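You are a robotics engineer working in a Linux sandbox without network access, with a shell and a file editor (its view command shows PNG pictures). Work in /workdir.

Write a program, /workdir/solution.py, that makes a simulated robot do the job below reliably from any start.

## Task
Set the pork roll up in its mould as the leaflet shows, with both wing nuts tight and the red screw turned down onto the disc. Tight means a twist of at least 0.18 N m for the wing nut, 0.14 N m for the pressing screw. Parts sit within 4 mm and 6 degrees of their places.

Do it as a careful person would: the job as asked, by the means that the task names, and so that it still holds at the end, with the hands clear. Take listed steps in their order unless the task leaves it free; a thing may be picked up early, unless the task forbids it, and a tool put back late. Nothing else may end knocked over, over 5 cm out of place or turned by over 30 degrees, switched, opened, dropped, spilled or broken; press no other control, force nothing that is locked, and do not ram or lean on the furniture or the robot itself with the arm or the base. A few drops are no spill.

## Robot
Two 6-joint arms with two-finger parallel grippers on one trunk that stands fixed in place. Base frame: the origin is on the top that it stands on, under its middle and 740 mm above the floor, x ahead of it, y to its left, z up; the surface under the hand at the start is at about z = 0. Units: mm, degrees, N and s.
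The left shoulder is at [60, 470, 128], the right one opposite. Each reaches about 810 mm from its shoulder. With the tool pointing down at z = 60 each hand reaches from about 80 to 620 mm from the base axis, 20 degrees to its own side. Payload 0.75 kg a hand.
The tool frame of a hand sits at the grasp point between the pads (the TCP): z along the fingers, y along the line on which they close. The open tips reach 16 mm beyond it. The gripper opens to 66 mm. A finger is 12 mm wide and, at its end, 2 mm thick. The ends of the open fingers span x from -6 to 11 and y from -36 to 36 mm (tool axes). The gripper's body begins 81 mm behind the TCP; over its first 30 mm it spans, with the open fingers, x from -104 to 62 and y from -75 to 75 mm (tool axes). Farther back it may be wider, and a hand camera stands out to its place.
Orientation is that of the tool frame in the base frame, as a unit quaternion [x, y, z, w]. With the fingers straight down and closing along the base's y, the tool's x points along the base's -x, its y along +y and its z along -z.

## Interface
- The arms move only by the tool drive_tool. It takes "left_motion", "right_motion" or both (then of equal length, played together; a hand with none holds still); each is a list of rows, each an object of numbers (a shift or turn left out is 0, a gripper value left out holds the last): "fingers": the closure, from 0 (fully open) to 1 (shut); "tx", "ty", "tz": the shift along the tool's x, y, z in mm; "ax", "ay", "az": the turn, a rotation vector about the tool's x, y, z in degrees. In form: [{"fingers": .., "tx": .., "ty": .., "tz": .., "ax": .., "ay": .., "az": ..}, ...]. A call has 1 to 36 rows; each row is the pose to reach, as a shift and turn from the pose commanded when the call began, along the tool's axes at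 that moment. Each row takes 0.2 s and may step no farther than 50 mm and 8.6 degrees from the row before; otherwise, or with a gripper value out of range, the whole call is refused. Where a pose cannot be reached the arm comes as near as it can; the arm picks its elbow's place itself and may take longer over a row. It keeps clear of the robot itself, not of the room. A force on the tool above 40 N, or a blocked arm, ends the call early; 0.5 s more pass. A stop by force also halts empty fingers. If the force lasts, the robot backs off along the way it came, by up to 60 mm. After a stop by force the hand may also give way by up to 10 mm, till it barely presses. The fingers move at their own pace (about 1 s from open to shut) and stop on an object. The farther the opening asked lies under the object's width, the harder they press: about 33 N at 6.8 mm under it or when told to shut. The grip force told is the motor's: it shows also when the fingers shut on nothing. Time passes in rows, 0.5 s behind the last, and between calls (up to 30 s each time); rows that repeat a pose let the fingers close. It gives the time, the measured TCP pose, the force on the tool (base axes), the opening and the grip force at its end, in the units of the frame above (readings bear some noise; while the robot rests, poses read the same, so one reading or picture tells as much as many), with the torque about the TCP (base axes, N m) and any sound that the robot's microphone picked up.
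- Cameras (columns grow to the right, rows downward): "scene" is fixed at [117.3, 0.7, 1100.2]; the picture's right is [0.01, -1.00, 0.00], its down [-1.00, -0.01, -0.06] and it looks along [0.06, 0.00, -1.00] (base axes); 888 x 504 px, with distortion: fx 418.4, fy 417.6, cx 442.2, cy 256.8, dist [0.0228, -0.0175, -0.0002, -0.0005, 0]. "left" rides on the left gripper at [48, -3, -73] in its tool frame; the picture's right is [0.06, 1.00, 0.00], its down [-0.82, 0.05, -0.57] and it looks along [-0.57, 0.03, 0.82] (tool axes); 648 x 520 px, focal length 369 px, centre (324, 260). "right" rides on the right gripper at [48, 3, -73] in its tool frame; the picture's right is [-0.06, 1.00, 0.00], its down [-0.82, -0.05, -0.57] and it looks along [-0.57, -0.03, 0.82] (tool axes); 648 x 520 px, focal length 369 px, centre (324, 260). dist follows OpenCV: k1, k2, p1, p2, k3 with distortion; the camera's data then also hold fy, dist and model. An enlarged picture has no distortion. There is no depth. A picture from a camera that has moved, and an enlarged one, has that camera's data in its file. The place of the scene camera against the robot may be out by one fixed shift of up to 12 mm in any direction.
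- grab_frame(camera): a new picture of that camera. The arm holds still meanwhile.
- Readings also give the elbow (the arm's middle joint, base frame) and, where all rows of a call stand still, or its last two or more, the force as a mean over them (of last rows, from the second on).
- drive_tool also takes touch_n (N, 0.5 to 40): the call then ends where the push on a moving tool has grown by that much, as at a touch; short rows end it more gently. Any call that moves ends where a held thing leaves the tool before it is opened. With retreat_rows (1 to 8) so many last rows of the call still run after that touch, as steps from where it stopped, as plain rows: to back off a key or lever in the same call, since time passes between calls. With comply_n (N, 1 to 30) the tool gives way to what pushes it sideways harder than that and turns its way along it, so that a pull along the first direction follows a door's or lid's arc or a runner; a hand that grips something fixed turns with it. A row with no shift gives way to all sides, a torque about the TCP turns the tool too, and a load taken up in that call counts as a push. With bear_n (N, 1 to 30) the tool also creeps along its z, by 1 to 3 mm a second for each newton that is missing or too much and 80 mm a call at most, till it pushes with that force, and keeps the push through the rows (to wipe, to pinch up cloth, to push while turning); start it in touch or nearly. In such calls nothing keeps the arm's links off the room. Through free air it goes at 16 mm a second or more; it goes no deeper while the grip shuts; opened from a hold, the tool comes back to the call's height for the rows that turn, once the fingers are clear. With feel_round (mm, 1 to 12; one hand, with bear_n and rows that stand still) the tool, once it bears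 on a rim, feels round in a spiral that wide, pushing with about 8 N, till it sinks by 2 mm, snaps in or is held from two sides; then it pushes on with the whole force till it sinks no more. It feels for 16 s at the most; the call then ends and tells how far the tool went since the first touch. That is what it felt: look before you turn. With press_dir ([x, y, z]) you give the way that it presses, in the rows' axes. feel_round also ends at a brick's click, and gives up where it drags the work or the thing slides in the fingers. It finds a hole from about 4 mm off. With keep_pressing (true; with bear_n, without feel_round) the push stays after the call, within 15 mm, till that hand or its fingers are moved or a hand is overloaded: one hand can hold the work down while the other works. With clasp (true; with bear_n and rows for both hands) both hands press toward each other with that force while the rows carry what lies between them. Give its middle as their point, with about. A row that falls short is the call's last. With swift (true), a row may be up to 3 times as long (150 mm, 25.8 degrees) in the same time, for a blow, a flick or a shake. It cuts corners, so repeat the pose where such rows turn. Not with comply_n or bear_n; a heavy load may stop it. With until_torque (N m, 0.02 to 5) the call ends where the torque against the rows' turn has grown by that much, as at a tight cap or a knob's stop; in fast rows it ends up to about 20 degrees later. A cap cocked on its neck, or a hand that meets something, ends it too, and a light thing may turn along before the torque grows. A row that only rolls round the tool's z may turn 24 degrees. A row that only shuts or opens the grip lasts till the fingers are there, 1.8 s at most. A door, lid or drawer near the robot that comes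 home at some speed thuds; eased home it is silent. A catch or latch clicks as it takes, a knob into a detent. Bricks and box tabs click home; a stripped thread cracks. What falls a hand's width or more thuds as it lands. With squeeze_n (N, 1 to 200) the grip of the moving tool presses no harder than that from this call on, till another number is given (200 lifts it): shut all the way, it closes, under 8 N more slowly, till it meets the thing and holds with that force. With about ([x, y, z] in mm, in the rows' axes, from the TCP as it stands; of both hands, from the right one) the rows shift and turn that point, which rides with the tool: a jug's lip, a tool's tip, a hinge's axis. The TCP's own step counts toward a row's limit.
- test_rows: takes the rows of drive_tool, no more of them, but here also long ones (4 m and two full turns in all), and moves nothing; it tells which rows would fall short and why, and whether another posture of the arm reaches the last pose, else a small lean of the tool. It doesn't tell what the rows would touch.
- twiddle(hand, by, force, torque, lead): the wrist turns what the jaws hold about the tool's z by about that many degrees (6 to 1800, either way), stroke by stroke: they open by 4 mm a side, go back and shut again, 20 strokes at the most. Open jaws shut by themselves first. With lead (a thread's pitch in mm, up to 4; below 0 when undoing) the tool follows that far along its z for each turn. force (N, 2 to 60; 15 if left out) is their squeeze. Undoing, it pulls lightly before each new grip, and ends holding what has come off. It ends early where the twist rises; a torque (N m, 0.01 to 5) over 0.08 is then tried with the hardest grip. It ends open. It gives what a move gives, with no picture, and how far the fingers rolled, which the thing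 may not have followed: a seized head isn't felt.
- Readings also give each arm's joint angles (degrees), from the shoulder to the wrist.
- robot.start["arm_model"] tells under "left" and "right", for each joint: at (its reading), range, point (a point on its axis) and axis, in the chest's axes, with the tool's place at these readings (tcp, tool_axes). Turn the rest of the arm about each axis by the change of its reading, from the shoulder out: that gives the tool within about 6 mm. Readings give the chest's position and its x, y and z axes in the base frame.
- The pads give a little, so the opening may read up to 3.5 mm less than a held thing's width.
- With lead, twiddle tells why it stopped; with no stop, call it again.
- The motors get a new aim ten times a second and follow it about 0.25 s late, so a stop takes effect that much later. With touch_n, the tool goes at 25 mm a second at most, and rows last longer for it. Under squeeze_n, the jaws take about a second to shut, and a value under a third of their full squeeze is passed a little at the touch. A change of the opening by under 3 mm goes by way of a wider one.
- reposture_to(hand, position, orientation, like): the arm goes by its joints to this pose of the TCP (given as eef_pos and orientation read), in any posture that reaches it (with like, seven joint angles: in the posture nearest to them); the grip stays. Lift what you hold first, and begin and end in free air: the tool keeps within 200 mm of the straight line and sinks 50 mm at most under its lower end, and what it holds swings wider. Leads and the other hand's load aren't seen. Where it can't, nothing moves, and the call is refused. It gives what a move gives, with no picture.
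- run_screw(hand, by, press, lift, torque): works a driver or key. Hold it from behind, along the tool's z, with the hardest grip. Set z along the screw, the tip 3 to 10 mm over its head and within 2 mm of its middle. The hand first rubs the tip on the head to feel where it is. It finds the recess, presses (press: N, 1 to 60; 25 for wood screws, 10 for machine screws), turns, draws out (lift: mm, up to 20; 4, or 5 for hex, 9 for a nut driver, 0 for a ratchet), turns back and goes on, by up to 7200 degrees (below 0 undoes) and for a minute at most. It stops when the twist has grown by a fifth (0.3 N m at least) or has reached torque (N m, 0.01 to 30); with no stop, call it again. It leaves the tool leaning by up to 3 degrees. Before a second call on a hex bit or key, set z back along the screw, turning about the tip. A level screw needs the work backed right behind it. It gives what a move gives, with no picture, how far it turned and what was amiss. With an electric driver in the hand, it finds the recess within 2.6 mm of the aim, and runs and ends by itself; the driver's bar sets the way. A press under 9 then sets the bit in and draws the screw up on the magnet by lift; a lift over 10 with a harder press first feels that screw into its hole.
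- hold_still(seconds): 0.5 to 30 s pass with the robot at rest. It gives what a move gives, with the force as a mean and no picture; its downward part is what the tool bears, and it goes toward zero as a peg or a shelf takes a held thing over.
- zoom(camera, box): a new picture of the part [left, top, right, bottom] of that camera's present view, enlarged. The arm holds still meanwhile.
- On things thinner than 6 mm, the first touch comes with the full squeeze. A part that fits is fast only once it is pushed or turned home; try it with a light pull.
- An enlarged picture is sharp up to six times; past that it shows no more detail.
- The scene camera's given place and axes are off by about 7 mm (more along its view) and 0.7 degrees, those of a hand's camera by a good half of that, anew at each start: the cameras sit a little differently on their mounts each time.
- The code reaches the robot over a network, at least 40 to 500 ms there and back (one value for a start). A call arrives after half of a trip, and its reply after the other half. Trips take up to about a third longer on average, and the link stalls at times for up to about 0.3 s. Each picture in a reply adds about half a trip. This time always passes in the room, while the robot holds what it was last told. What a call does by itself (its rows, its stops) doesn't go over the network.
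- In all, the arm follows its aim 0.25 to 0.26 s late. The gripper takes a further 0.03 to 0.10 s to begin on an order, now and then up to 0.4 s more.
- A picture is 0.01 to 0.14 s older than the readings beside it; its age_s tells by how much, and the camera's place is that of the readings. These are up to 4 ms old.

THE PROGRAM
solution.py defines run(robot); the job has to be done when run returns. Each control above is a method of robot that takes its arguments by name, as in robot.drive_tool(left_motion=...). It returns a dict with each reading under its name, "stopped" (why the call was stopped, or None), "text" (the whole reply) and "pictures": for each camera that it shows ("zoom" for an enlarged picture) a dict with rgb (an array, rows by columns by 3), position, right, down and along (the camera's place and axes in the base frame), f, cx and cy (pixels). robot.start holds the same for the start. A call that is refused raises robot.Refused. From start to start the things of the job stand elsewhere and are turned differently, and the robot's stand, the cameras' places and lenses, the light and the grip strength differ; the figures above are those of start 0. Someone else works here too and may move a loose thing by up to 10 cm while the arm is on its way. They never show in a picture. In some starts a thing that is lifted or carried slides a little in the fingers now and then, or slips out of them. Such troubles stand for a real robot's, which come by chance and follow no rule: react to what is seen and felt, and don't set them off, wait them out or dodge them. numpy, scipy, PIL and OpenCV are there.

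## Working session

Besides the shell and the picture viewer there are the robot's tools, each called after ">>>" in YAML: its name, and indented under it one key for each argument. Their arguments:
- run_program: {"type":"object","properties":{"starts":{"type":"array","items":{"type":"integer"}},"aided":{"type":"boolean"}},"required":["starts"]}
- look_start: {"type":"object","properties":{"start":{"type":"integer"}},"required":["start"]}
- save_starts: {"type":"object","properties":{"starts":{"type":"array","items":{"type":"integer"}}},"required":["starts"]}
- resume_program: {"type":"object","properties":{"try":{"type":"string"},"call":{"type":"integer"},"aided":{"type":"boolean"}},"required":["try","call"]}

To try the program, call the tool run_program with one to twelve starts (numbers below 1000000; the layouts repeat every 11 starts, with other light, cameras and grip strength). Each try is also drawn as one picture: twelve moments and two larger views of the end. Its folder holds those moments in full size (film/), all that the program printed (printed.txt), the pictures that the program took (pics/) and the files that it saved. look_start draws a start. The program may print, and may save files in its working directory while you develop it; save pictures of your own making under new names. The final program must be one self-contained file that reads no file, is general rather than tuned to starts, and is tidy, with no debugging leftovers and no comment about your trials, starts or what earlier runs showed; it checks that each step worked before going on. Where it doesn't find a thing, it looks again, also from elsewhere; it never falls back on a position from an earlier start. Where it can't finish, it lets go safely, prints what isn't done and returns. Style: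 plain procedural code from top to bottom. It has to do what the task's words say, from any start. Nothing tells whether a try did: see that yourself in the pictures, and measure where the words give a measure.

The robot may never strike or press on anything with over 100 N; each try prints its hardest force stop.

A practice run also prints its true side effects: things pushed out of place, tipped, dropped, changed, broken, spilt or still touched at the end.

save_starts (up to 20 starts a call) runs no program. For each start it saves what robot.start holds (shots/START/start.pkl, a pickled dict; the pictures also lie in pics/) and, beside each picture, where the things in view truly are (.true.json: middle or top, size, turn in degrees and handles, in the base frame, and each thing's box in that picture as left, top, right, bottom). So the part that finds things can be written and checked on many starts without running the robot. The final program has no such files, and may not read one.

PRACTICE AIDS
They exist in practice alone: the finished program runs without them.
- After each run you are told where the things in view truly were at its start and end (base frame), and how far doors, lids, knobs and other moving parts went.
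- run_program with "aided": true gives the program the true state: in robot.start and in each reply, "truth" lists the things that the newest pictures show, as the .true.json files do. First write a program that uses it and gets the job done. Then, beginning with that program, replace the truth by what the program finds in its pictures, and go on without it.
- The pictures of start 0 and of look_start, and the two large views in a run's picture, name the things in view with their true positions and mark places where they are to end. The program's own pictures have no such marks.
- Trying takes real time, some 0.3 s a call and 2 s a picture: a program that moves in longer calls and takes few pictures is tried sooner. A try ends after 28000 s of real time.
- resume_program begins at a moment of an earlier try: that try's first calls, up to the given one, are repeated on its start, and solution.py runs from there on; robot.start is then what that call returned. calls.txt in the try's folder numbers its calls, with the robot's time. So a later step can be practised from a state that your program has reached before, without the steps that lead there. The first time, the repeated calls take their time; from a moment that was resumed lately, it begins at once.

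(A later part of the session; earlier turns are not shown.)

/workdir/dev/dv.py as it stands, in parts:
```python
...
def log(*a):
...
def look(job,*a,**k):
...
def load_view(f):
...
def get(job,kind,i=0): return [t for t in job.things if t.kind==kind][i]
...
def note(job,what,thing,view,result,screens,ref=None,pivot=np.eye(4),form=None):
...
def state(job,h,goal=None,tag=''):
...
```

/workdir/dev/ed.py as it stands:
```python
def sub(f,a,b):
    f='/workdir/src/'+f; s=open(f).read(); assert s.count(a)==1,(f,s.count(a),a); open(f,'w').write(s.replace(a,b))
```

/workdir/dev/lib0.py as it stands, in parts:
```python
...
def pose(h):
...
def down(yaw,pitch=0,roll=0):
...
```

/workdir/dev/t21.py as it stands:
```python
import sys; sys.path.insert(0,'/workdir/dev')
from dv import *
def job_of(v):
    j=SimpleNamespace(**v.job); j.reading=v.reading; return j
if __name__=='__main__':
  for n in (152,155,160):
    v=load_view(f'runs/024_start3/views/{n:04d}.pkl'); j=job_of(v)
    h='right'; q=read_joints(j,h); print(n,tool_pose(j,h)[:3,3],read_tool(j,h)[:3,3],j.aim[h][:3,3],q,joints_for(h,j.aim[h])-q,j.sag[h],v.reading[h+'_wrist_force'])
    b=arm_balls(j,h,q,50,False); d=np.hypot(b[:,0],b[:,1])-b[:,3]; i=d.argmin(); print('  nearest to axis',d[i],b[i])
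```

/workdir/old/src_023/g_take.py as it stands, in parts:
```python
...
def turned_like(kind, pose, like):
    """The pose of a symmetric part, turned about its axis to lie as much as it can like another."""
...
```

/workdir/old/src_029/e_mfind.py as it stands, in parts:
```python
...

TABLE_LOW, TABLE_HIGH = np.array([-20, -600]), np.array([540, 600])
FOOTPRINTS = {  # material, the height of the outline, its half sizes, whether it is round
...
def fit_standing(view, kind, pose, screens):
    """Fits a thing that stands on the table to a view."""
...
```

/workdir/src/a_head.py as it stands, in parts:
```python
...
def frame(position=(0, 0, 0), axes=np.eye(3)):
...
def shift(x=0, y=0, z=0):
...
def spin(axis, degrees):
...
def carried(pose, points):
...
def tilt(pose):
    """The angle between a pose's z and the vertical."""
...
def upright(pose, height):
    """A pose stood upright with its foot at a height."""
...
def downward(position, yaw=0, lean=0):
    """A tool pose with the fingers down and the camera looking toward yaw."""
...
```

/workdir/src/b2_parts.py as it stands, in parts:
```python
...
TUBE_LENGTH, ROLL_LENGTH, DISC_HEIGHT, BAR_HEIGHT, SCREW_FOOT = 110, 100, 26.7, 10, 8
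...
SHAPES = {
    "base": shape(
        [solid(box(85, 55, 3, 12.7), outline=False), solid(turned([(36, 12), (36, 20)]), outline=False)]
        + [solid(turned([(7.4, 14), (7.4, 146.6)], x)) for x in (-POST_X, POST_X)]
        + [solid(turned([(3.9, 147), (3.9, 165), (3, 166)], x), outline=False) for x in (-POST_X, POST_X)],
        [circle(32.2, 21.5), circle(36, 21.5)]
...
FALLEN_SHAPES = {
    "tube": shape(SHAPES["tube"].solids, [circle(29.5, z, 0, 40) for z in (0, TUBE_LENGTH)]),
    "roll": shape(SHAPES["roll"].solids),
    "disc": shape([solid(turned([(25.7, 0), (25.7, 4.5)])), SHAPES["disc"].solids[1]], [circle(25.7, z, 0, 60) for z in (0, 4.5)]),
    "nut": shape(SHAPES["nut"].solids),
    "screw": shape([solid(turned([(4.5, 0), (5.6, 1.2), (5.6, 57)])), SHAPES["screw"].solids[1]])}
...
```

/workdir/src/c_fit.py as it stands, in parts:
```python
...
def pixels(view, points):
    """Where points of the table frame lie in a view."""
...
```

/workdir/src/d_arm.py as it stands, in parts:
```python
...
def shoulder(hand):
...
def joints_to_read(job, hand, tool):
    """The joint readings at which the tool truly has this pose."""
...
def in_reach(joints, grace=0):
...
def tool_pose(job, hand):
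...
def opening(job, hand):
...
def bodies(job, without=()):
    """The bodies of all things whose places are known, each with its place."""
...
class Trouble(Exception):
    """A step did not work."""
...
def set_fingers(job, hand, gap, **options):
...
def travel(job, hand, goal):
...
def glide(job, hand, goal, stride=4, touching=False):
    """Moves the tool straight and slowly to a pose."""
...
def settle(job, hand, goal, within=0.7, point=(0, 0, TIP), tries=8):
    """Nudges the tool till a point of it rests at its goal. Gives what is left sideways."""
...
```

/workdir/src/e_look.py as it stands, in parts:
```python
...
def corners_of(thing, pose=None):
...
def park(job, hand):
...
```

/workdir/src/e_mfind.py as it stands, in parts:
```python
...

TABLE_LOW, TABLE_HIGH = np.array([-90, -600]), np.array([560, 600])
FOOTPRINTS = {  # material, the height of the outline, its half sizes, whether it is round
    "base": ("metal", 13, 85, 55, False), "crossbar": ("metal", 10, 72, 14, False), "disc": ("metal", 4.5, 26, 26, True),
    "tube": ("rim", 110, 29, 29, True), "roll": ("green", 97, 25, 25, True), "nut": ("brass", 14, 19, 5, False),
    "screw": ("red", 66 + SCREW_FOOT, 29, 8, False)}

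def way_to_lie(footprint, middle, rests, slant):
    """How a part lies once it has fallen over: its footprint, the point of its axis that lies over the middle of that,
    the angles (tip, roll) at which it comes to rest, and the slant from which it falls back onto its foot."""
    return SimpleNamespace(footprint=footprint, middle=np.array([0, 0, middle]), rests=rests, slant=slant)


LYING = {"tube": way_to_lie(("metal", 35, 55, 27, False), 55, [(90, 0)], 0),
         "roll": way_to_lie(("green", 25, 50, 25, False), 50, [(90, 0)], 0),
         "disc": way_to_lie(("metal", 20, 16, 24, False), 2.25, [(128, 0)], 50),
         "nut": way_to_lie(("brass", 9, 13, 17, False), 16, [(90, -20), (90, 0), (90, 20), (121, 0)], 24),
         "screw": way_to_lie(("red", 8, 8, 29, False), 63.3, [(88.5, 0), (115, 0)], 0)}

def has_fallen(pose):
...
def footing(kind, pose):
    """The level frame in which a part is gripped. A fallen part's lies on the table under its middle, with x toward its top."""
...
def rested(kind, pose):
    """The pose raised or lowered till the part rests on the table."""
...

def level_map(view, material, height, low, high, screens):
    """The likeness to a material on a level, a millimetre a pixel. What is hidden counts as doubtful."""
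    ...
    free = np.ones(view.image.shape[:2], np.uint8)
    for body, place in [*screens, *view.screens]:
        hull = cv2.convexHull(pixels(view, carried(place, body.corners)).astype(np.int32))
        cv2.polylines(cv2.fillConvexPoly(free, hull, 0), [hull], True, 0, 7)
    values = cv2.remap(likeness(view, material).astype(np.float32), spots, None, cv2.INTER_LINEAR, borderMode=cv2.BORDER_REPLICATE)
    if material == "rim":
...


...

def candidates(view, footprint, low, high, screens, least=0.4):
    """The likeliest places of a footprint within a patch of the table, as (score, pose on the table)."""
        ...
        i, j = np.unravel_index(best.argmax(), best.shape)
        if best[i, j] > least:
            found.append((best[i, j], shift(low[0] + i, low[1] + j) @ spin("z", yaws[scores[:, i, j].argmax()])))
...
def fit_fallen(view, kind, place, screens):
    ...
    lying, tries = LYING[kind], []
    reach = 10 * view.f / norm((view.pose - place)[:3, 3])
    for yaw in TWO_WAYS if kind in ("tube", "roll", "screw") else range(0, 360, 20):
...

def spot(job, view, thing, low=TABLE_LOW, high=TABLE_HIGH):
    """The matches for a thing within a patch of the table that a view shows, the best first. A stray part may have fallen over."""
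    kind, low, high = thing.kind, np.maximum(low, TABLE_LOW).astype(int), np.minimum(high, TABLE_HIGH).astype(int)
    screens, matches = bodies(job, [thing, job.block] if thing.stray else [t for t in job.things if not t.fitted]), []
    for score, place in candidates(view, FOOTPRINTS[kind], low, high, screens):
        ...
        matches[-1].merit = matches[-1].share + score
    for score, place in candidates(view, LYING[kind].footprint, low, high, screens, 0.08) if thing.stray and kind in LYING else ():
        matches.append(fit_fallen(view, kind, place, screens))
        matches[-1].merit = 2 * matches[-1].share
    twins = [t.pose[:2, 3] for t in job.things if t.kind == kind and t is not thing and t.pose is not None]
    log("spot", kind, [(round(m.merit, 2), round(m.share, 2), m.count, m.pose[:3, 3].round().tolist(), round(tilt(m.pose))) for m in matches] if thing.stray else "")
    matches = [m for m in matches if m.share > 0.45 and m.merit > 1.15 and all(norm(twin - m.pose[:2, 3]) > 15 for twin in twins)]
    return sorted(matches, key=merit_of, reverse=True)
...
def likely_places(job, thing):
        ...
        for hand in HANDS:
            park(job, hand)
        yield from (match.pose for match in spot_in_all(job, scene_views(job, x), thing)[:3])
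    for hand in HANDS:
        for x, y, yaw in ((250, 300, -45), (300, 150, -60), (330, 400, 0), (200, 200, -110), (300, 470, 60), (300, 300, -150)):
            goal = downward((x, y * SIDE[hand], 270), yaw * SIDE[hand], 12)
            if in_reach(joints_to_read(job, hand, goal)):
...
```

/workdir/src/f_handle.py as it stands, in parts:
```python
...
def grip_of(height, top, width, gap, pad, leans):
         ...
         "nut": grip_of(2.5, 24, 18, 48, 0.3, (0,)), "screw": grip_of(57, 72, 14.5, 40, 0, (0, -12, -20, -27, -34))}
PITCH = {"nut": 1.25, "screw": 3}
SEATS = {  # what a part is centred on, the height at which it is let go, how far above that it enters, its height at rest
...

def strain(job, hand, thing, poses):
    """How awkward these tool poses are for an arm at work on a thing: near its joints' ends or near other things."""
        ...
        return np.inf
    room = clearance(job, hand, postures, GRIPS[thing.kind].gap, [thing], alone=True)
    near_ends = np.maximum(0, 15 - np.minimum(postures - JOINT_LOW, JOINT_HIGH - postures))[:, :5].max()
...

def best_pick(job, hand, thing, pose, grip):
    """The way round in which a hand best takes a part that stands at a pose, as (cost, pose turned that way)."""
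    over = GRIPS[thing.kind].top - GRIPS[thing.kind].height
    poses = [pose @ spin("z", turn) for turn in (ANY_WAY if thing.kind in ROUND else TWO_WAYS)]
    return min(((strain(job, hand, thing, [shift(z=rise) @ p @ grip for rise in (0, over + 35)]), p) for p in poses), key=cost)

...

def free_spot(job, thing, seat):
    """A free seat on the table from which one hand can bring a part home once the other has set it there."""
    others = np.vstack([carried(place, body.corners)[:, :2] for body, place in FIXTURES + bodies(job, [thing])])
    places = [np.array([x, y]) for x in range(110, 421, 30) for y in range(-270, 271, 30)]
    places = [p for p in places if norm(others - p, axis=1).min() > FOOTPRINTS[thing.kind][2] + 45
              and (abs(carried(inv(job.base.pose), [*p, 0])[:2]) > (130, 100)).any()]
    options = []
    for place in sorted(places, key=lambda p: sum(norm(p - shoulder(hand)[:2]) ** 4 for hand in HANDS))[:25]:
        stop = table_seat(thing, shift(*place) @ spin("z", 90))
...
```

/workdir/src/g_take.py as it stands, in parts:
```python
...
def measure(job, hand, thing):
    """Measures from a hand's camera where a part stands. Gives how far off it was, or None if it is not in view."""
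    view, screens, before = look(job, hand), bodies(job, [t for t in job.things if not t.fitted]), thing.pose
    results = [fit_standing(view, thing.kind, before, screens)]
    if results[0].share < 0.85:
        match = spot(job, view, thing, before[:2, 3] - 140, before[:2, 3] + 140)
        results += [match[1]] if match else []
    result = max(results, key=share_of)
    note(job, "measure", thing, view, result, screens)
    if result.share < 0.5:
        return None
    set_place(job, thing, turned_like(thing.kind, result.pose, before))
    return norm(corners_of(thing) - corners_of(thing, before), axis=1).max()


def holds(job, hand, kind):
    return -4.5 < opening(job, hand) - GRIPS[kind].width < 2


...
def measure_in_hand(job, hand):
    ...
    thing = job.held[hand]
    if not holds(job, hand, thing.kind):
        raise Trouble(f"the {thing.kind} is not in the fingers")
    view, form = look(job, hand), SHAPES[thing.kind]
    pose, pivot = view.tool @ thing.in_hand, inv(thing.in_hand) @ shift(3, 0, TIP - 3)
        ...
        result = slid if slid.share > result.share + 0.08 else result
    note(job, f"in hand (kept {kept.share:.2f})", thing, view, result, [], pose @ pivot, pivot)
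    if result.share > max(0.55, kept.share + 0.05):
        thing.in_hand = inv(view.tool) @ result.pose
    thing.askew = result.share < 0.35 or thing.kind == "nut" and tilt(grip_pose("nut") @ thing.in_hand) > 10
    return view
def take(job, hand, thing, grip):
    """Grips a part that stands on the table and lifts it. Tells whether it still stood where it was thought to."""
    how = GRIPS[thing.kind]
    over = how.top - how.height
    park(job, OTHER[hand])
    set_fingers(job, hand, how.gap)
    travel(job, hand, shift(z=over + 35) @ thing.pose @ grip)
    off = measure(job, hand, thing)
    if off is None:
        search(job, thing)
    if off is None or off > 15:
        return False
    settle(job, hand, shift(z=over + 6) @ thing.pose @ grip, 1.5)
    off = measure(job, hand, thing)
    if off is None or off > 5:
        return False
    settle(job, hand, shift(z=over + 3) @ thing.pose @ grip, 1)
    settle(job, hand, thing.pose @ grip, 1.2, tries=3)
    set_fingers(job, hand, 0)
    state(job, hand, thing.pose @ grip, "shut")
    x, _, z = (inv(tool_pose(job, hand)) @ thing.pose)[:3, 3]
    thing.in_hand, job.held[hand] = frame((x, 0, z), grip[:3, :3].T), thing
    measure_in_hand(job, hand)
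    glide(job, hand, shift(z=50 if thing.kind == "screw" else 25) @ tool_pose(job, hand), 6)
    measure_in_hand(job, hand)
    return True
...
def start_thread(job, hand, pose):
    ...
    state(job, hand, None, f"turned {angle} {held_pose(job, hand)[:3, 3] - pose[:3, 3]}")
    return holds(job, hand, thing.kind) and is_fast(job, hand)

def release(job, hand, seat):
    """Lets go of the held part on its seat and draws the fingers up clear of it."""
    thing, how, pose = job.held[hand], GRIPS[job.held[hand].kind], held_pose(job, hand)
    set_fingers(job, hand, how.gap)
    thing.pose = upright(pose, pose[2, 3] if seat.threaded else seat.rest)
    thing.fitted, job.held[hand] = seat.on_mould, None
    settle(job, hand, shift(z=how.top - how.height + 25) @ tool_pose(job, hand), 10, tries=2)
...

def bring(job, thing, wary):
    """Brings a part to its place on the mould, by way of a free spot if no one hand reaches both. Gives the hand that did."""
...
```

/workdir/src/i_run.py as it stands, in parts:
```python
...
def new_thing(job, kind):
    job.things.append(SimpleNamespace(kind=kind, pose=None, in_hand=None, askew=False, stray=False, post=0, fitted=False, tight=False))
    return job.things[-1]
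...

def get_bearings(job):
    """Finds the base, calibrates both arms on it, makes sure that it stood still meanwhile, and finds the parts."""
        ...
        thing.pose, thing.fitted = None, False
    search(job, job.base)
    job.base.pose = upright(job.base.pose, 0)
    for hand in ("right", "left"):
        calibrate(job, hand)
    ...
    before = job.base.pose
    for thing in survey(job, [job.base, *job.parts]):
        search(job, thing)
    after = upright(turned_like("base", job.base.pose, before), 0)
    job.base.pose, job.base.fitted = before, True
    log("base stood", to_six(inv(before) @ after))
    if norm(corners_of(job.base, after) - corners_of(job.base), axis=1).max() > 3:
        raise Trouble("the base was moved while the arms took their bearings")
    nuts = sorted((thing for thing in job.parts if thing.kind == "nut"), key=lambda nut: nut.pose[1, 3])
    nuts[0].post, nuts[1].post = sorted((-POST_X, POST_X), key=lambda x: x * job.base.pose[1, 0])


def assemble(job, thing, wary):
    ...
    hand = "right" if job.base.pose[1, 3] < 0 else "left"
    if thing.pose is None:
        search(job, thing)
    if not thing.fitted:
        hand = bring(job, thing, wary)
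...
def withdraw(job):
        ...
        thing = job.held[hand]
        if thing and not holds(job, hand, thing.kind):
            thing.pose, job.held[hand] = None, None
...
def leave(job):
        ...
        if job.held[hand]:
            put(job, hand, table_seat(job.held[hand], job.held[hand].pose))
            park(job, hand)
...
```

View /workdir/v/a.png

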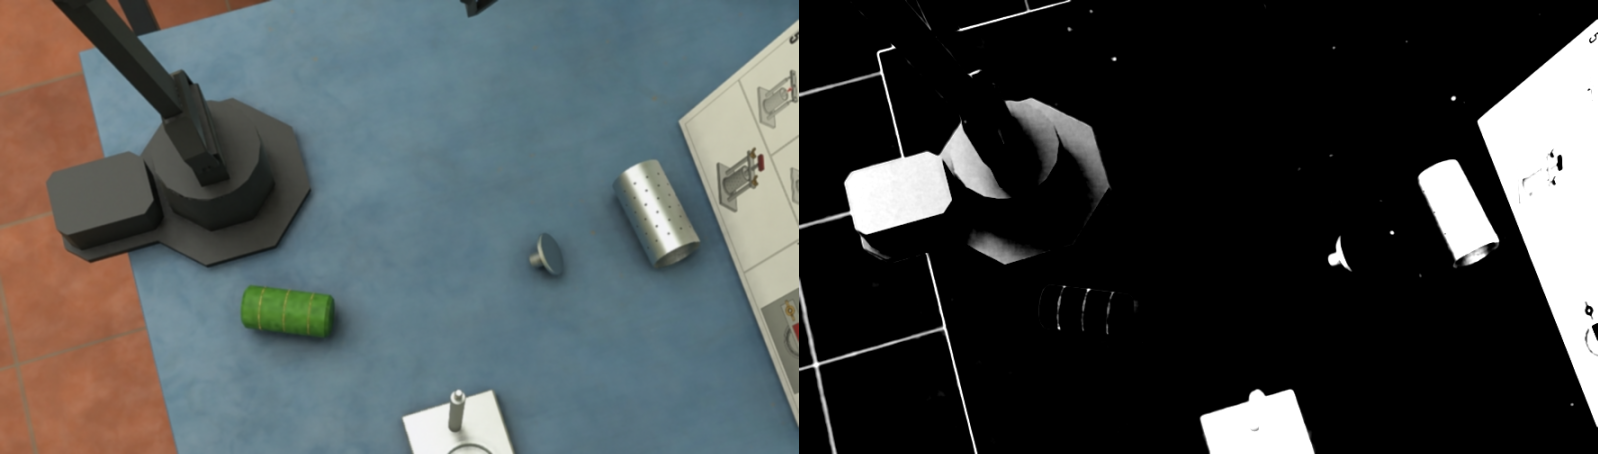

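```bash
cd /workdir; python3 - <<'E'
import sys; sys.path.insert(0,'dev')
from ed import sub
f='e_mfind.py'
sub(f,'np.array([-90, -600])','np.array([-20, -600])')
sub(f,'("metal", 20, 16, 24, False)','("metal", 20, 11, 11, True)')
sub(f,'''    reach = 10 * view.f /''','''    reach = 18 * view.f /''')
sub(f,'screens, least=0.4):','screens):')
sub(f,'> least:','> 0.33:')
sub(f,'''low, high, screens, 0.08) if thing.stray and kind in LYING else ():
        matches.append(fit_fallen(view, kind, place, screens))
        matches[-1].merit = 2 * matches[-1].share''','''low, high, screens) if thing.stray and kind in LYING else ():
        matches.append(fit_fallen(view, kind, place, screens))
        matches[-1].merit = matches[-1].share + max(score, 0.55)''')
sub(f,'''    screens, matches = bodies(job, [thing, job.block] if thing.stray else [t for t in job.things if not t.fitted]), []''','''    screens, matches = FIXTURES + bodies(job, [thing, job.block] if thing.stray else [t for t in job.things if not t.fitted]), []''')
sub(f,'''    log("spot", kind, [(round(m.merit, 2), round(m.share, 2), m.count, m.pose[:3, 3].round().tolist(), round(tilt(m.pose))) for m in matches] if thing.stray else "")
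''','''    log("spot", kind, " | ".join("%.2f %.2f n%d %d,%d t%d" % (m.merit, m.share, m.count, *m.pose[:2, 3], tilt(m.pose)) for m in matches)) if thing.stray and matches else None
''')
sub(f,'''    for body, place in [*screens, *view.screens]:
        hull = cv2.convexHull(pixels(view, carried(place, body.corners)).astype(np.int32))
        cv2.polylines(cv2.fillConvexPoly(free, hull, 0), [hull], True, 0, 7)''','''    for body, place in [*screens, *view.screens]:
        if carried(inv(view.pose) @ place, body.corners)[:, 2].min() > 1:
            hull = cv2.convexHull(pixels(view, carried(place, body.corners)).astype(np.int32))
            cv2.polylines(cv2.fillConvexPoly(free, hull, 0), [hull], True, 0, 7)''')
E
python3 dev/t30.py | cut -c1-220; python3 - <<'E'
import sys; sys.path.insert(0,'/workdir/dev')
from t21 import *
v=load_view('runs/029_start1/views/0280.pkl'); print(v.camera,[carried(inv(v.pose)@p,b.corners)[:,2].min() for b,p in v.screens])
E
```

```text
spot tube 0.86 0.31 n121 313,-216 t90 | 0.79 0.24 n120 314,-199 t89
spot tube 0.87 0.32 n121 317,-315 t91
029_start0 tube 2.3 s
spot roll 0.87 0.20 n75 217,401 t0 | 0.94 0.27 n77 213,462 t0 | 0.67 0.24 n76 216,433 t0 | 1.82 1.00 n51 215,510 t88 | 1.59 1.00 n51 215,509 t88 | 1.24 0.67 n51 213,523 t90
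029_start0 roll 2.1 s
spot crossbar 1.70 0.85 n176 334,-265 t0 | 1.23 0.55 n176 334,-248 t0 | 1.18 0.50 n176 335,-290 t0
spot crossbar 1.38 0.58 n176 334,-253 t0 | 1.04 0.41 n176 333,-221 t0 | 0.82 0.39 n176 332,-199 t0
029_start0 crossbar 1.9 s
spot nut 1.69 0.82 n39 281,-260 t0 | 0.98 0.43 n21 275,-260 t90
spot nut 0.99 0.59 n37 285,-249 t0
029_start0 nut 5.7 s
spot screw 1.73 0.84 n25 432,-142 t0 | 1.78 0.84 n43 484,-198 t114 | 1.31 0.76 n42 484,-205 t89
spot screw 1.72 0.84 n25 432,-142 t0 | 1.76 0.81 n43 485,-198 t114 | 1.26 0.71 n42 484,-205 t89 | 1.36 0.81 n43 485,-198 t114
029_start0 screw 5.0 s
spot tube 1.51 0.96 n116 541,317 t90
029_start1 tube 1.8 s
spot roll 0.72 0.25 n68 123,247 t0
spot roll 0.91 0.25 n72 123,246 t0 | 0.97 0.32 n73 78,268 t0 | 1.92 1.00 n48 56,301 t88 | 1.56 1.00 n48 56,301 t89 | 1.55 1.00 n48 56,301 t89
029_start1 roll 2.2 s
spot disc 0.95 0.40 n131 341,-377 t128 | 1.09 0.54 n133 379,-378 t125
spot disc 1.21 0.66 n93 343,-161 t128
spot disc 1.57 0.90 n119 416,255 t127
029_start1 disc 5.9 s
spot nut 1.07 0.41 n41 331,-177 t0 | 1.38 0.83 n23 330,-187 t90
spot nut 1.17 0.47 n36 290,-69 t0 | 1.11 0.46 n37 333,-180 t0 | 1.55 1.00 n20 297,-68 t89 | 1.32 0.77 n13 321,-166 t89
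029_start1 nut 12.5 s
spot nut 1.07 0.41 n41 331,-177 t0 | 1.38 0.83 n23 330,-187 t90
spot nut 1.11 0.46 n37 333,-180 t0 | 1.32 0.77 n13 321,-166 t89
029_start1 nut 9.5 s
spot screw 1.71 0.80 n35 367,-359 t0 | 0.78 0.36 n36 359,-387 t0 | 0.79 0.40 n35 373,-337 t0 | 1.80 0.82 n56 320,-364 t88 | 1.05 0.50 n54 324,-367 t115 | 1.02 0.47 n57 323,-352 t88
029_start1 screw 4.8 s
right [np.float64(56.96940244453185), np.float64(15.957479663064191), np.float64(58.345337941972105), np.float64(17.504584169755375)]
```

View /workdir/v/a.png

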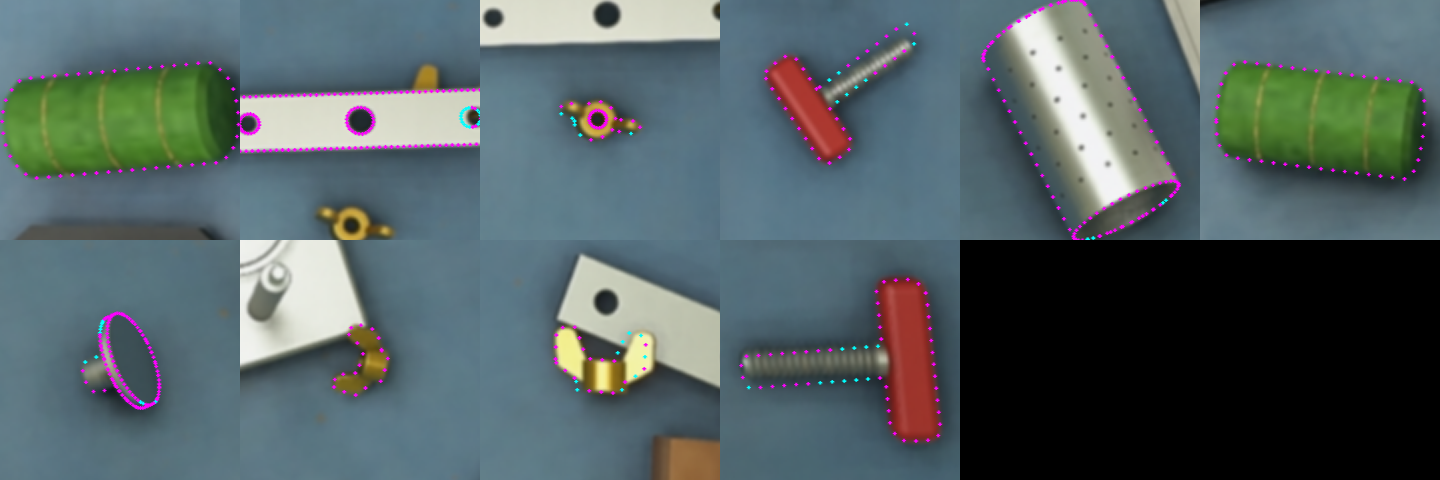

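```bash
cd /workdir; python3 - <<'E'
import sys; sys.path.insert(0,'dev')
from ed import sub
f='e_mfind.py'
sub(f,'''def way_to_lie(footprint, middle, rests, slant):
    """How a part lies once it has fallen over: its footprint, the point of its axis that lies over the middle of that,
    the angles (tip, roll) at which it comes to rest, and the slant from which it falls back onto its foot."""
    return SimpleNamespace(footprint=footprint, middle=np.array([0, 0, middle]), rests=rests, slant=slant)
''','''def way_to_lie(footprint, middle, rests, slants):
    """How a part lies once it has fallen over: its footprint, the point of its axis that lies over the middle of that,
    the angles (tip, roll) at which it comes to rest, and the slants at which it may be let go to stand again."""
    return SimpleNamespace(footprint=footprint, middle=np.array([0, 0, middle]), rests=rests, slants=slants)
''')
sub(f,'55, [(90, 0)], 0)','55, [(90, 0)], (0, 180))')
sub(f,'50, [(90, 0)], 0)','50, [(90, 0)], (0, 180))')
sub(f,'[(128, 0)], 50)','[(128, 0)], (35, 50))')
sub(f,'(121, 0)], 24)','(121, 0)], (0, 12, 24))')
sub(f,'(115, 0)], 0)','(115, 0)], ())')
s=open('src/'+f).read()
a=s.index('def spot(')
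s=s[:a]+'''def spot(job, view, thing, low=TABLE_LOW, high=TABLE_HIGH, astray=False):
    """The matches for a thing within a patch of the table that a view shows, the best first. Astray, it may have fallen over."""
    kind, low, high = thing.kind, np.maximum(low, TABLE_LOW).astype(int), np.minimum(high, TABLE_HIGH).astype(int)
    unsure = [t for t in ([thing, job.block] if astray else job.things) if not t.fitted]
    screens, matches = FIXTURES + bodies(job, unsure), []
    for score, place in candidates(view, FOOTPRINTS[kind], low, high, screens):
        matches.append(fit_on_table(view, kind, shift(z=SCREW_FOOT * (kind == "screw")) @ place, screens))
        matches[-1].merit = matches[-1].share + score
    for score, place in candidates(view, LYING[kind].footprint, low, high, screens) if astray and kind in LYING else ():
        matches.append(fit_fallen(view, kind, place, screens))
        matches[-1].merit = matches[-1].share + max(score, 0.55)
    twins = [t.pose[:2, 3] for t in job.things if t.kind == kind and t is not thing and t.pose is not None]
    log("spot", kind, " | ".join("%.2f %.2f n%d %d,%d t%d" % (m.merit, m.share, m.count, *m.pose[:2, 3], tilt(m.pose)) for m in matches)) if astray and matches else None
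    matches = [m for m in matches if m.share > 0.45 and m.merit > 1.15 and all(norm(twin - m.pose[:2, 3]) > 15 for twin in twins)]
    return sorted(matches, key=merit_of, reverse=True)


def merit_of(match):
    return match.merit


def set_place(job, thing, pose):
    """Notes where a thing is on the table. A screw that stands does so in its block."""
    thing.pose, thing.fallen, thing.fitted, thing.tight = pose, has_fallen(pose), False, False
    if thing.kind == "screw" and not thing.fallen:
        job.block.pose = shift(*pose[:2, 3])


def scene_views(job, x=250):
    """Enlarged views from the scene camera of a strip across the table, each with the corners of its patch."""
    for hand in HANDS:
        park(job, hand)
    return [(look(job, "scene", np.array(box(230, 200, 0, 60)) + (x, y, 0), 5, 6), (x - 290, y - 250), (x + 290, y + 250))
            for y in (-350, 0, 350)]


def seen_at(job, views, thing, astray=False):
    """The poses that a thing seems to have in these views, the likeliest first."""
    matches = [match for view, low, high in views for match in spot(job, view, thing, low, high, astray)]
    return [match.pose for match in sorted(matches, key=merit_of, reverse=True)[:3]]


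def likely_places(job, thing):
    """The poses that a thing seems to have, as seen from the scene camera and then from the hands all over the table."""
    for x in (250, 430, 60):
        yield from seen_at(job, scene_views(job, x), thing, astray=True)
    for hand in HANDS:
        for x, y, yaw in ((250, 300, -45), (300, 150, -60), (330, 400, 0), (200, 200, -110), (300, 470, 60), (300, 300, -150)):
            goal = downward((x, y * SIDE[hand], 270), yaw * SIDE[hand], 12)
            if in_reach(joints_to_read(job, hand, goal)):
                park(job, OTHER[hand])
                travel(job, hand, goal)
                yield from seen_at(job, [(look(job, hand), TABLE_LOW, TABLE_HIGH)], thing, astray=True)[:1]


def look_closely(job, thing, pose):
    """Looks from just above at the place where a part seems to be. Tells whether it is there, standing or fallen."""
    place = footing(thing.kind, pose)[:2, 3]
    for rise in (55, 110, 170):
        goals = [downward((*place, GRIPS[thing.kind].top + rise), yaw) @ shift(25) for yaw in ANY_WAY]
        awkward, hand, goal = min(((strain(job, hand, thing, [goal]), hand, goal) for hand in HANDS for goal in goals), key=cost)
        if awkward < 30:
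            park(job, OTHER[hand])
            set_fingers(job, hand, 66)
            travel(job, hand, goal)
            view = look(job, hand)
            match = max(spot(job, view, thing, place - 90, place + 90, astray=True), key=share_of, default=None)
            if match:
                note(job, "close", thing, view, match, [], match.pose, form=(FALLEN_SHAPES if has_fallen(match.pose) else SHAPES)[thing.kind])
                set_place(job, thing, match.pose)
            return bool(match)
    return False


def search(job, thing):
    """Looks all over the table for a part that is not where it was thought to be. Tells whether it was found."""
    thing.pose = None
    return any(look_closely(job, thing, pose) for pose in likely_places(job, thing))


def survey(job, parts):
    """Finds where these parts are on the table."""
    views = scene_views(job)
    for thing in parts:
        poses = seen_at(job, views, thing)
        thing.pose = None
        if poses:
            set_place(job, thing, poses[0])
    for thing in parts:
        if thing.pose is None and not search(job, thing):
            raise Trouble(f"the {thing.kind} is nowhere to be seen")


'''
open('src/'+f,'w').write(s)

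f='f_handle.py'
sub(f,'''PITCH = {''','''SIDE_GRIPS = {"tube": grip_of(19, 59, 59, 66, 3, range(-45, 46, 15)), "roll": grip_of(15, 50, 50, 66, 3, range(-45, 46, 15)),
              "disc": grip_of(12, 45, 51.4, 66, 3, range(-45, 46, 15)), "nut": grip_of(0.5, 20, 38, 52, 3, range(-45, 46, 15)),
              "screw": grip_of(1.5, 15, 57.7, 66, 3, (-45, -38, -30, 0, 30, 38, 45))}
PITCH = {''')
sub(f,'''def strain(job''','''def how_to_grip(thing):
    return (SIDE_GRIPS if thing.fallen else GRIPS)[thing.kind]


def strain(job''')
sub(f,'postures, GRIPS[thing.kind].gap,','postures, how_to_grip(thing).gap,')
sub(f,'''def best_pick(job''','''def pick_strain(job, hand, thing, tool):
    """How awkward it is for an arm to come down on a part and grip it at this pose of the tool."""
    how = how_to_grip(thing)
    return strain(job, hand, thing, [shift(z=rise) @ tool for rise in (0, how.top - how.height + 35)])


def best_pick(job''')
sub(f,'''    over = GRIPS[thing.kind].top - GRIPS[thing.kind].height
    poses = [pose @''','''    poses = [pose @''')
sub(f,'''((strain(job, hand, thing, [shift(z=rise) @ p @ grip for rise in (0, over + 35)]), p) for p in poses)''','''((pick_strain(job, hand, thing, p @ grip), p) for p in poses)''')
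sub(f,'''def free_spot(job, thing, seat):
    """A free seat on the table from which one hand can bring a part home once the other has set it there."""
    others = np.vstack([carried(place, body.corners)[:, :2] for body, place in FIXTURES + bodies(job, [thing])])
    places = [np.array([x, y]) for x in range(110, 421, 30) for y in range(-270, 271, 30)]
    places = [p for p in places if norm(others - p, axis=1).min() > FOOTPRINTS[thing.kind][2] + 45
              and (abs(carried(inv(job.base.pose), [*p, 0])[:2]) > (130, 100)).any()]
    options = []
    for place in sorted(places, key=lambda p: sum(norm(p - shoulder(hand)[:2]) ** 4 for hand in HANDS))[:25]:''','''def free_places(job, thing, step=30):
    """The points of the table round which there is room for a part and the fingers."""
    size = max(norm(body.corners[:, :2], axis=1).max() for body in SHAPES[thing.kind].solids) + 30 * thing.fallen
    places = np.array([(x, y, 5) for x in range(110, 431, step) for y in range(-360, 361, step)])
    for body, place in FIXTURES + bodies(job, [thing]):
        places = places[(carried(inv(place), places) @ body.planes[:, :3].T + body.planes[:, 3]).max(axis=1) > size + 40]
    return places[:, :2]


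def free_spot(job, thing, seat):
    """A free seat on the table from which one hand can bring a part home once the other has set it there."""
    options = []
    for place in sorted(free_places(job, thing), key=lambda p: sum(norm(p - shoulder(hand)[:2]) ** 4 for hand in HANDS))[:25]:''')

f='g_take.py'
sub(f,'''    """Measures from a hand's camera where a part stands. Gives how far off it was, or None if it is not in view."""
    view, screens, before = look(job, hand), bodies(job, [t for t in job.things if not t.fitted]), thing.pose
    results = [fit_standing(view, thing.kind, before, screens)]
    if results[0].share < 0.85:
        match = spot(job, view, thing, before[:2, 3] - 140, before[:2, 3] + 140)
        results += [match[1]] if match else []
    result = max(results, key=share_of)
    note(job, "measure", thing, view, result, screens)
    if result.share < 0.5:
        return None
    set_place(job, thing, turned_like(thing.kind, result.pose, before))
    return norm(corners_of(thing) - corners_of(thing, before), axis=1).max()


def holds(job, hand, kind):
    return -4.5 < opening(job, hand) - GRIPS[kind].width < 2
''','''    """Measures from a hand's camera where a part is on the table. Gives how far off it was, or None if it is not in view."""
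    view, screens, before = look(job, hand), bodies(job, [t for t in job.things if not t.fitted]), thing.pose
    result = fit_on_table(view, thing.kind, before, screens)
    if result.share < 0.85:
        matches = spot(job, view, thing, before[:2, 3] - 140, before[:2, 3] + 140, thing.fallen)
        result = max([result] + [match for match in matches if match.share > result.share + 0.04], key=share_of)
    note(job, "measure", thing, view, result, screens, form=(FALLEN_SHAPES if has_fallen(result.pose) else SHAPES)[thing.kind])
    if result.share < 0.5:
        return None
    set_place(job, thing, turned_like(thing.kind, result.pose, before))
    return norm(corners_of(thing) - corners_of(thing, before), axis=1).max() if thing.fallen == has_fallen(before) else np.inf


def holds(job, hand):
    return -4.5 < opening(job, hand) - how_to_grip(job.held[hand]).width < 2
''')
sub(f,'''    if not holds(job, hand, thing.kind):''','''    if not holds(job, hand):''')
sub(f,'''view, form = look(job, hand), SHAPES[thing.kind]''','''view, form = look(job, hand), (FALLEN_SHAPES if thing.fallen else SHAPES)[thing.kind]''')
sub(f,'''result, [], pose @ pivot, pivot)''','''result, [], pose @ pivot, pivot, form)''')
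sub(f,'''    """Grips a part that stands on the table and lifts it. Tells whether it still stood where it was thought to."""
    how = GRIPS[thing.kind]
    over = how.top - how.height
    park(job, OTHER[hand])
    set_fingers(job, hand, how.gap)
    travel(job, hand, shift(z=over + 35) @ thing.pose @ grip)
    off = measure(job, hand, thing)
    if off is None:
        search(job, thing)
    if off is None or off > 15:
        return False
    settle(job, hand, shift(z=over + 6) @ thing.pose @ grip, 1.5)
    off = measure(job, hand, thing)
    if off is None or off > 5:
        return False
    settle(job, hand, shift(z=over + 3) @ thing.pose @ grip, 1)
    settle(job, hand, thing.pose @ grip, 1.2, tries=3)
    set_fingers(job, hand, 0)
    state(job, hand, thing.pose @ grip, "shut")
    x, _, z = (inv(tool_pose(job, hand)) @ thing.pose)[:3, 3]
    thing.in_hand, job.held[hand] = frame((x, 0, z), grip[:3, :3].T), thing
    measure_in_hand(job, hand)
    glide(job, hand, shift(z=50 if thing.kind == "screw" else 25) @ tool_pose(job, hand), 6)
''','''    """Grips a part on the table and lifts it. Tells whether it still was where it was thought to be."""
    how = how_to_grip(thing)
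    over = how.top - how.height
    goal = lambda rise: shift(z=rise) @ footing(thing.kind, thing.pose) @ grip
    park(job, OTHER[hand])
    set_fingers(job, hand, how.gap)
    travel(job, hand, goal(over + 35))
    off = measure(job, hand, thing)
    if off is None and not search(job, thing):
        raise Trouble(f"the {thing.kind} is nowhere to be seen")
    if off is None or off > 15:
        return False
    settle(job, hand, goal(over + 6), 1.5)
    off = measure(job, hand, thing)
    if off is None or off > 5:
        return False
    settle(job, hand, goal(over + 3), 1)
    settle(job, hand, goal(0), 1.2, tries=3)
    set_fingers(job, hand, 0)
    state(job, hand, goal(0), "shut")
    sideways = (inv(tool_pose(job, hand)) @ goal(0))[:3, 3]
    thing.in_hand, job.held[hand] = shift(sideways[0], 0, sideways[2]) @ inv(goal(0)) @ thing.pose, thing
    measure_in_hand(job, hand)
    glide(job, hand, shift(z=50 if thing.kind == "screw" else 25) @ tool_pose(job, hand), 6)
''')
sub(f,'holds(job, hand, thing.kind) and is_fast','holds(job, hand) and is_fast')
sub(f,'''job.held[hand], GRIPS[job.held[hand].kind], held_pose''','''job.held[hand], how_to_grip(job.held[hand]), held_pose''')
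sub(f,'''thing.fitted, job.held[hand] = seat.on_mould, None''','''thing.fitted, thing.fallen, job.held[hand] = seat.on_mould, False, None''')
s=open('src/'+f).read()
a=s.index('def bring(')
s=s[:a]+'''def set_down(job, hand, pose):
    """Sets a part that is gripped from the side down on the table, and draws the fingers back."""
    thing = job.held[hand]
    goal = pose @ inv(thing.in_hand)
    travel(job, hand, shift(z=25) @ goal)
    settle(job, hand, shift(z=6) @ goal, 3, tries=2)
    glide(job, hand, shift(z=-1.5) @ goal, 2, touching=True)
    state(job, hand, goal, "set down")
    set_fingers(job, hand, SIDE_GRIPS[thing.kind].gap)
    thing.pose, job.held[hand] = pose, None
    glide(job, hand, shift(z=15) @ tool_pose(job, hand) @ shift(z=-45), 6)


def put_back(job, hand):
    thing = job.held[hand]
    if thing.fallen:
        set_down(job, hand, thing.pose)
    else:
        put(job, hand, table_seat(thing, thing.pose))


# ---------------------------------------------------------------- standing a fallen part up

def side_grip(thing, turn, lean):
    """The tool's pose in the footing of a fallen part, with the fingers on both sides of its middle."""
    how, middle = SIDE_GRIPS[thing.kind], carried(thing.pose, LYING[thing.kind].middle)[2]
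    depth = (middle - how.height - 5 * abs(np.sin(np.radians(lean)))) / np.cos(np.radians(lean))
    return downward((0, 0, middle), turn, lean) @ shift(-how.pad, 0, depth - TIP)


def best_way_up(job, hand, thing, grip, places):
    """Where a hand with this grip best sets a fallen part on its foot, as (cost, pose). The screw goes straight to its thread."""
    lie = inv(footing(thing.kind, thing.pose)) @ thing.pose
    if thing.kind == "screw":
        return best_put(job, hand, thing, seat_for(job, thing), inv(lie) @ grip)[0], None
    options = [(np.inf, None)]
    for slant in LYING[thing.kind].slants:
        stood = rested(thing.kind, spin("y", slant - tilt(lie)) @ lie)
        if tilt(stood @ inv(lie) @ grip) > 100:
            poses = [shift(*place) @ spin("z", turn) @ stood for place in places for turn in range(0, 360, 20)]
            options += [(slant % 180 / 3 + strain(job, hand, thing, [shift(z=rise) @ pose @ inv(lie) @ grip for rise in (0, 25)])
                         + norm((pose - thing.pose)[:2, 3]) / 50, pose) for pose in poses]
    return min(options, key=cost)


def plan_standing_up(job, thing):
    """The hand and grip that best take a fallen part, and the pose to set it down in: on its foot, or if no hand
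    can take it for that as it lies, lying where one can."""
    here = footing(thing.kind, thing.pose)
    places = sorted(free_places(job, thing, 60), key=lambda place: norm(place - here[:2, 3]))[:14]
    grips = [(hand, side_grip(thing, turn, lean), abs(lean)) for hand in HANDS for turn in TWO_WAYS for lean in SIDE_GRIPS[thing.kind].leans]
    ways = [(awkward + lean / 5, hand, grip, pose) for hand, grip, lean in grips
            for awkward, pose in [best_way_up(job, hand, thing, grip, places)] if awkward < np.inf]
    options = [(awkward + pick_strain(job, hand, thing, here @ grip), hand, grip, pose) for awkward, hand, grip, pose in ways]
    picks = [(pick_strain(job, hand, thing, here @ grip) + lean / 2, hand, grip) for hand, grip, lean in grips]
    picks = sorted(picks, key=cost)[:4]
    for there in (shift(*place) @ spin("z", turn) for place in places for turn in range(0, 360, 30)):
        onward = min((awkward + pick_strain(job, hand, thing, there @ grip) for awkward, hand, grip, _ in ways), default=np.inf)
        options += [(25 + onward + awkward + pick_strain(job, hand, thing, there @ grip), hand, grip, there @ inv(here) @ thing.pose)
                    for awkward, hand, grip in picks if onward < np.inf]
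    awkward, *plan = min(options, key=cost, default=[np.inf])
    if awkward == np.inf:
        raise Trouble(f"no hand can take the {thing.kind} as it lies")
    log("stand up", thing.kind, round(awkward), plan[0], "lean", round(180 - tilt(plan[1])), round(plan[1][2, 0], 2), "ways", len(ways), None if plan[2] is None else (plan[2][:3, 3], round(tilt(plan[2])), round(180 - tilt(plan[2] @ inv(thing.pose) @ here @ plan[1]))))
    return plan


def stand_up(job, thing):
    """Takes a fallen part with leaning fingers, turns it up and sets it down. The screw stays in the hand."""
    hand, grip, pose = plan_standing_up(job, thing)
    if take(job, hand, thing, grip) and pose is not None:
        set_down(job, hand, pose)
        if not (look_closely(job, thing, pose) or search(job, thing)):
            raise Trouble(f"the {thing.kind} is nowhere to be seen")


# ---------------------------------------------------------------- bringing

def fetch(job, thing, seat):
    """Takes a standing part. If no one hand reaches both it and its seat, it is set on a free spot between them."""
    awkward, hand, grip, pose = best_grip(job, thing, thing.pose, seat)
    stop = None
    if awkward == np.inf:
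        stop, hand = free_spot(job, thing, seat)
        awkward, hand, grip, pose = best_grip(job, thing, thing.pose, stop, [hand])
    log("plan", thing.kind, hand, round(awkward), "lean", round(180 - tilt(grip)), stop and stop.pose[:2, 3])
    thing.pose = pose
    if take(job, hand, thing, grip) and stop:
        put(job, hand, stop)


def bring(job, thing, wary):
    """Brings a part from the table to its place on the mould. Gives the hand that put it there."""
    for _ in range(14):
        hand, seat = holder(job, thing), seat_for(job, thing)
        if not hand and thing.fallen:
            stand_up(job, thing)
        elif not hand:
            fetch(job, thing, seat)
        elif thing.askew or best_put(job, hand, thing, seat, inv(thing.in_hand))[0] == np.inf:
            put_back(job, hand)
        else:
            put(job, hand, seat, wary)
            return hand
    raise Trouble(f"the {thing.kind} could not be picked up")


'''
open('src/'+f,'w').write(s)
sub(f,'''thing.askew = result.share < 0.35 or thing.kind == "nut" and tilt(grip_pose("nut") @ thing.in_hand) > 10''','''thing.askew = result.share < 0.35 or tilt(grip_pose(thing.kind) @ thing.in_hand) > {"nut": 10, "screw": 70}.get(thing.kind, 40)''')

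f='i_run.py'
sub(f,'askew=False, stray=False,','askew=False, fallen=False,')
sub(f,'''    search(job, job.base)
    job.base.pose = upright(job.base.pose, 0)
''','''    job.base.pose = find_base(job)
''')
sub(f,'''def get_bearings(job):''','''def find_base(job):
    for pose in likely_places(job, job.base):
        return upright(pose, 0)
    raise Trouble("the base of the mould is nowhere to be seen")


def get_bearings(job):''')
sub(f,'''    for thing in survey(job, [job.base, *job.parts]):
        search(job, thing)
    after = upright(turned_like("base", job.base.pose, before), 0)
    job.base.pose, job.base.fitted = before, True
''','''    after = turned_like("base", find_base(job), before)
''')
sub(f,'''bearings")
    nuts''','''bearings")
    job.base.fitted = True
    survey(job, job.parts)
    nuts''')
sub(f,'''    if thing.pose is None:
        search(job, thing)
    if not thing.fitted:''','''    if thing.pose is None and not search(job, thing):
        thing.pose, thing.fitted, thing.fallen = seat_for(job, thing).pose, True, False
    if not thing.fitted:''')
sub(f,'''holds(job, hand, thing.kind):''','''holds(job, hand):''')
sub(f,'''    park(job, hand)
    loose = [t for t in job.parts if not t.fitted and t is not thing]
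    if not holder(job, thing) and not any(t is thing for t in survey(job, [*loose, thing])):
        thing.fitted = thing.tight = False
''','''    if not holder(job, thing):
        survey(job, [t for t in job.parts if not t.fitted and t is not thing])
    if thing.fitted:
        any(look_closely(job, thing, pose) for pose in seen_at(job, scene_views(job), thing, astray=True))
''')
sub(f,'''            put(job, hand, table_seat(job.held[hand], job.held[hand].pose))''','''            put_back(job, hand)''')
E
cat > dev/t31.py <<'E'
import sys; sys.path.insert(0,'/workdir/dev')
from t21 import *
import dv
dv.log=lambda *a: print('   ',*a)
dice=np.random.default_rng(int(sys.argv[2])); kind=sys.argv[1]
import glob
V=sorted(glob.glob('runs/028_start20/views/*.pkl'))
for f in V:
    v=load_view(f); j=job_of(v); j.base,j.block=j.things[:2]
    th=[t for t in j.things if t.kind==kind][0]
    i=[t is th for t in j.things].index(True)
    if all(t.fitted for t in j.things[2:i]) and j.base.fitted and not any(j.held.values()): break
for t in j.things: t.fallen=False
for k in range(int(sys.argv[3])):
    P=free_places(j,th); p=P[dice.integers(len(P))]; yaw=dice.uniform(0,360); tip,roll=LYING[kind].rests[dice.integers(len(LYING[kind].rests))]
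    set_place(j,th,rested(kind,shift(*p)@spin('z',yaw)@spin('y',tip)@spin('z',90+roll)@shift(*-LYING[kind].middle)))
    t0=time.time(); print(p,'%.0f'%yaw,tip,roll,end='')
    try: plan_standing_up(j,th)
    except Trouble as e: print(e)
    print('  %.1fs'%(time.time()-t0),end=' ')
E
for k in tube disc nut screw; do (python3 dev/t31.py $k 0 6 > v/t31_$k.txt 2>&1 &) ; done; sleep 150; tail -n 8 v/t31_*.txt | cut -c1-200
```

```text
==> v/t31_disc.txt <==
[410 -60] 97 128 0    stand up disc 30 left lean 30 -0.5 ways 10 (array([421.44,  19.82,  19.69]), 50, 48)
  29.9s [350 360] 15 128 0    stand up disc 25 left lean 45 0.71 ways 10 (array([372.9 , 360.  ,  14.74]), 35, 48)
  31.0s [170 240] 293 128 0    stand up disc 41 left lean 15 0.26 ways 10 (array([166.03, 217.46,  19.69]), 50, 63)
  27.8s [110 240] 329 128 0    stand up disc 26 left lean 30 -0.5 ways 10 (array([106.03, 217.46,  19.69]), 50, 48)
  22.3s [320 300] 263 128 0    stand up disc 26 left lean 30 -0.5 ways 10 (array([307.53, 285.29,  19.69]), 50, 48)
  18.1s [350 300] 196 128 0    stand up disc 27 left lean 30 -0.5 ways 10 (array([307.53, 285.29,  19.69]), 50, 48)
  15.8s 
==> v/t31_nut.txt <==

==> v/t31_screw.txt <==
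[ 410 -270] 97 115 0    stand up screw 81 right lean 30 -0.5 ways 14 None
  14.9s [230 360] 6 88.5 0    stand up screw 41 left lean 38 0.62 ways 18 None
  15.6s [170 300] 329 115 0    stand up screw 77 left lean 30 -0.5 ways 14 None
  12.4s [320 300] 263 115 0    stand up screw 77 left lean 30 -0.5 ways 14 None
  13.0s [ 380 -180] 337 115 0    stand up screw 81 right lean 30 -0.5 ways 14 None
  13.4s [230 300] 1 115 0    stand up screw 77 left lean 30 -0.5 ways 14 None
  12.3s 
==> v/t31_tube.txt <==
[410  90] 97 90 0    stand up tube 11 left lean 15 0.26 ways 20 (array([415.12,  29.05, 110.  ]), 180, 75)
  22.1s [410  90] 15 90 0    stand up tube 12 left lean 15 0.26 ways 20 (array([415.12,  89.05,   0.  ]), 0, 75)
  23.3s [350 240] 293 90 0    stand up tube 8 left lean 15 0.26 ways 20 (array([344.88, 330.95,   0.  ]), 0, 75)
  22.9s [320 240] 329 90 0    stand up tube 9 left lean 15 0.26 ways 20 (array([344.88, 330.95,   0.  ]), 0, 75)
  21.4s [410   0] 263 90 0    stand up tube 12 right lean 15 0.26 ways 20 (array([415.12,  30.95,   0.  ]), 0, 75)
  15.8s [410  60] 196 90 0    stand up tube 12 left lean 15 0.26 ways 20 (array([415.12,  89.05,   0.  ]), 0, 75)
  16.2s 
```

```bash
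cd /workdir; nproc; tail -n 8 v/t31_nut.txt | cut -c1-200; pgrep -af t31
```

```text
2
[ 410 -210] 97 90 20    stand up nut 16 right lean 45 -0.71 ways 12 (array([ 414.5 , -352.21,    0.  ]), 0, 45)
  43.1s [ 230 -150] 6 90 -20    stand up nut 14 right lean 45 -0.71 ways 12 (array([ 178.45, -176.92,    0.  ]), 0, 45)
  44.7s [ 170 -150] 329 121 0    stand up nut 35 right lean 45 -0.71 ways 4 (array([ 112.12, -168.01,    3.46]), 24, 52)
  15.6s [290 330] 263 90 20    stand up nut 12 left lean 45 -0.71 ways 12 (array([296.89, 354.22,   0.  ]), 0, 45)
  28.3s [350 330] 337 90 20    stand up nut 13 left lean 30 0.5 ways 12 (array([356.06, 349.5 ,   1.77]), 12, 48)
  23.1s [200 270] 1 121 0    stand up nut 24 left lean 45 0.71 ways 4 (array([167.88, 288.01,   3.46]), 24, 52)
  10.5s 
```

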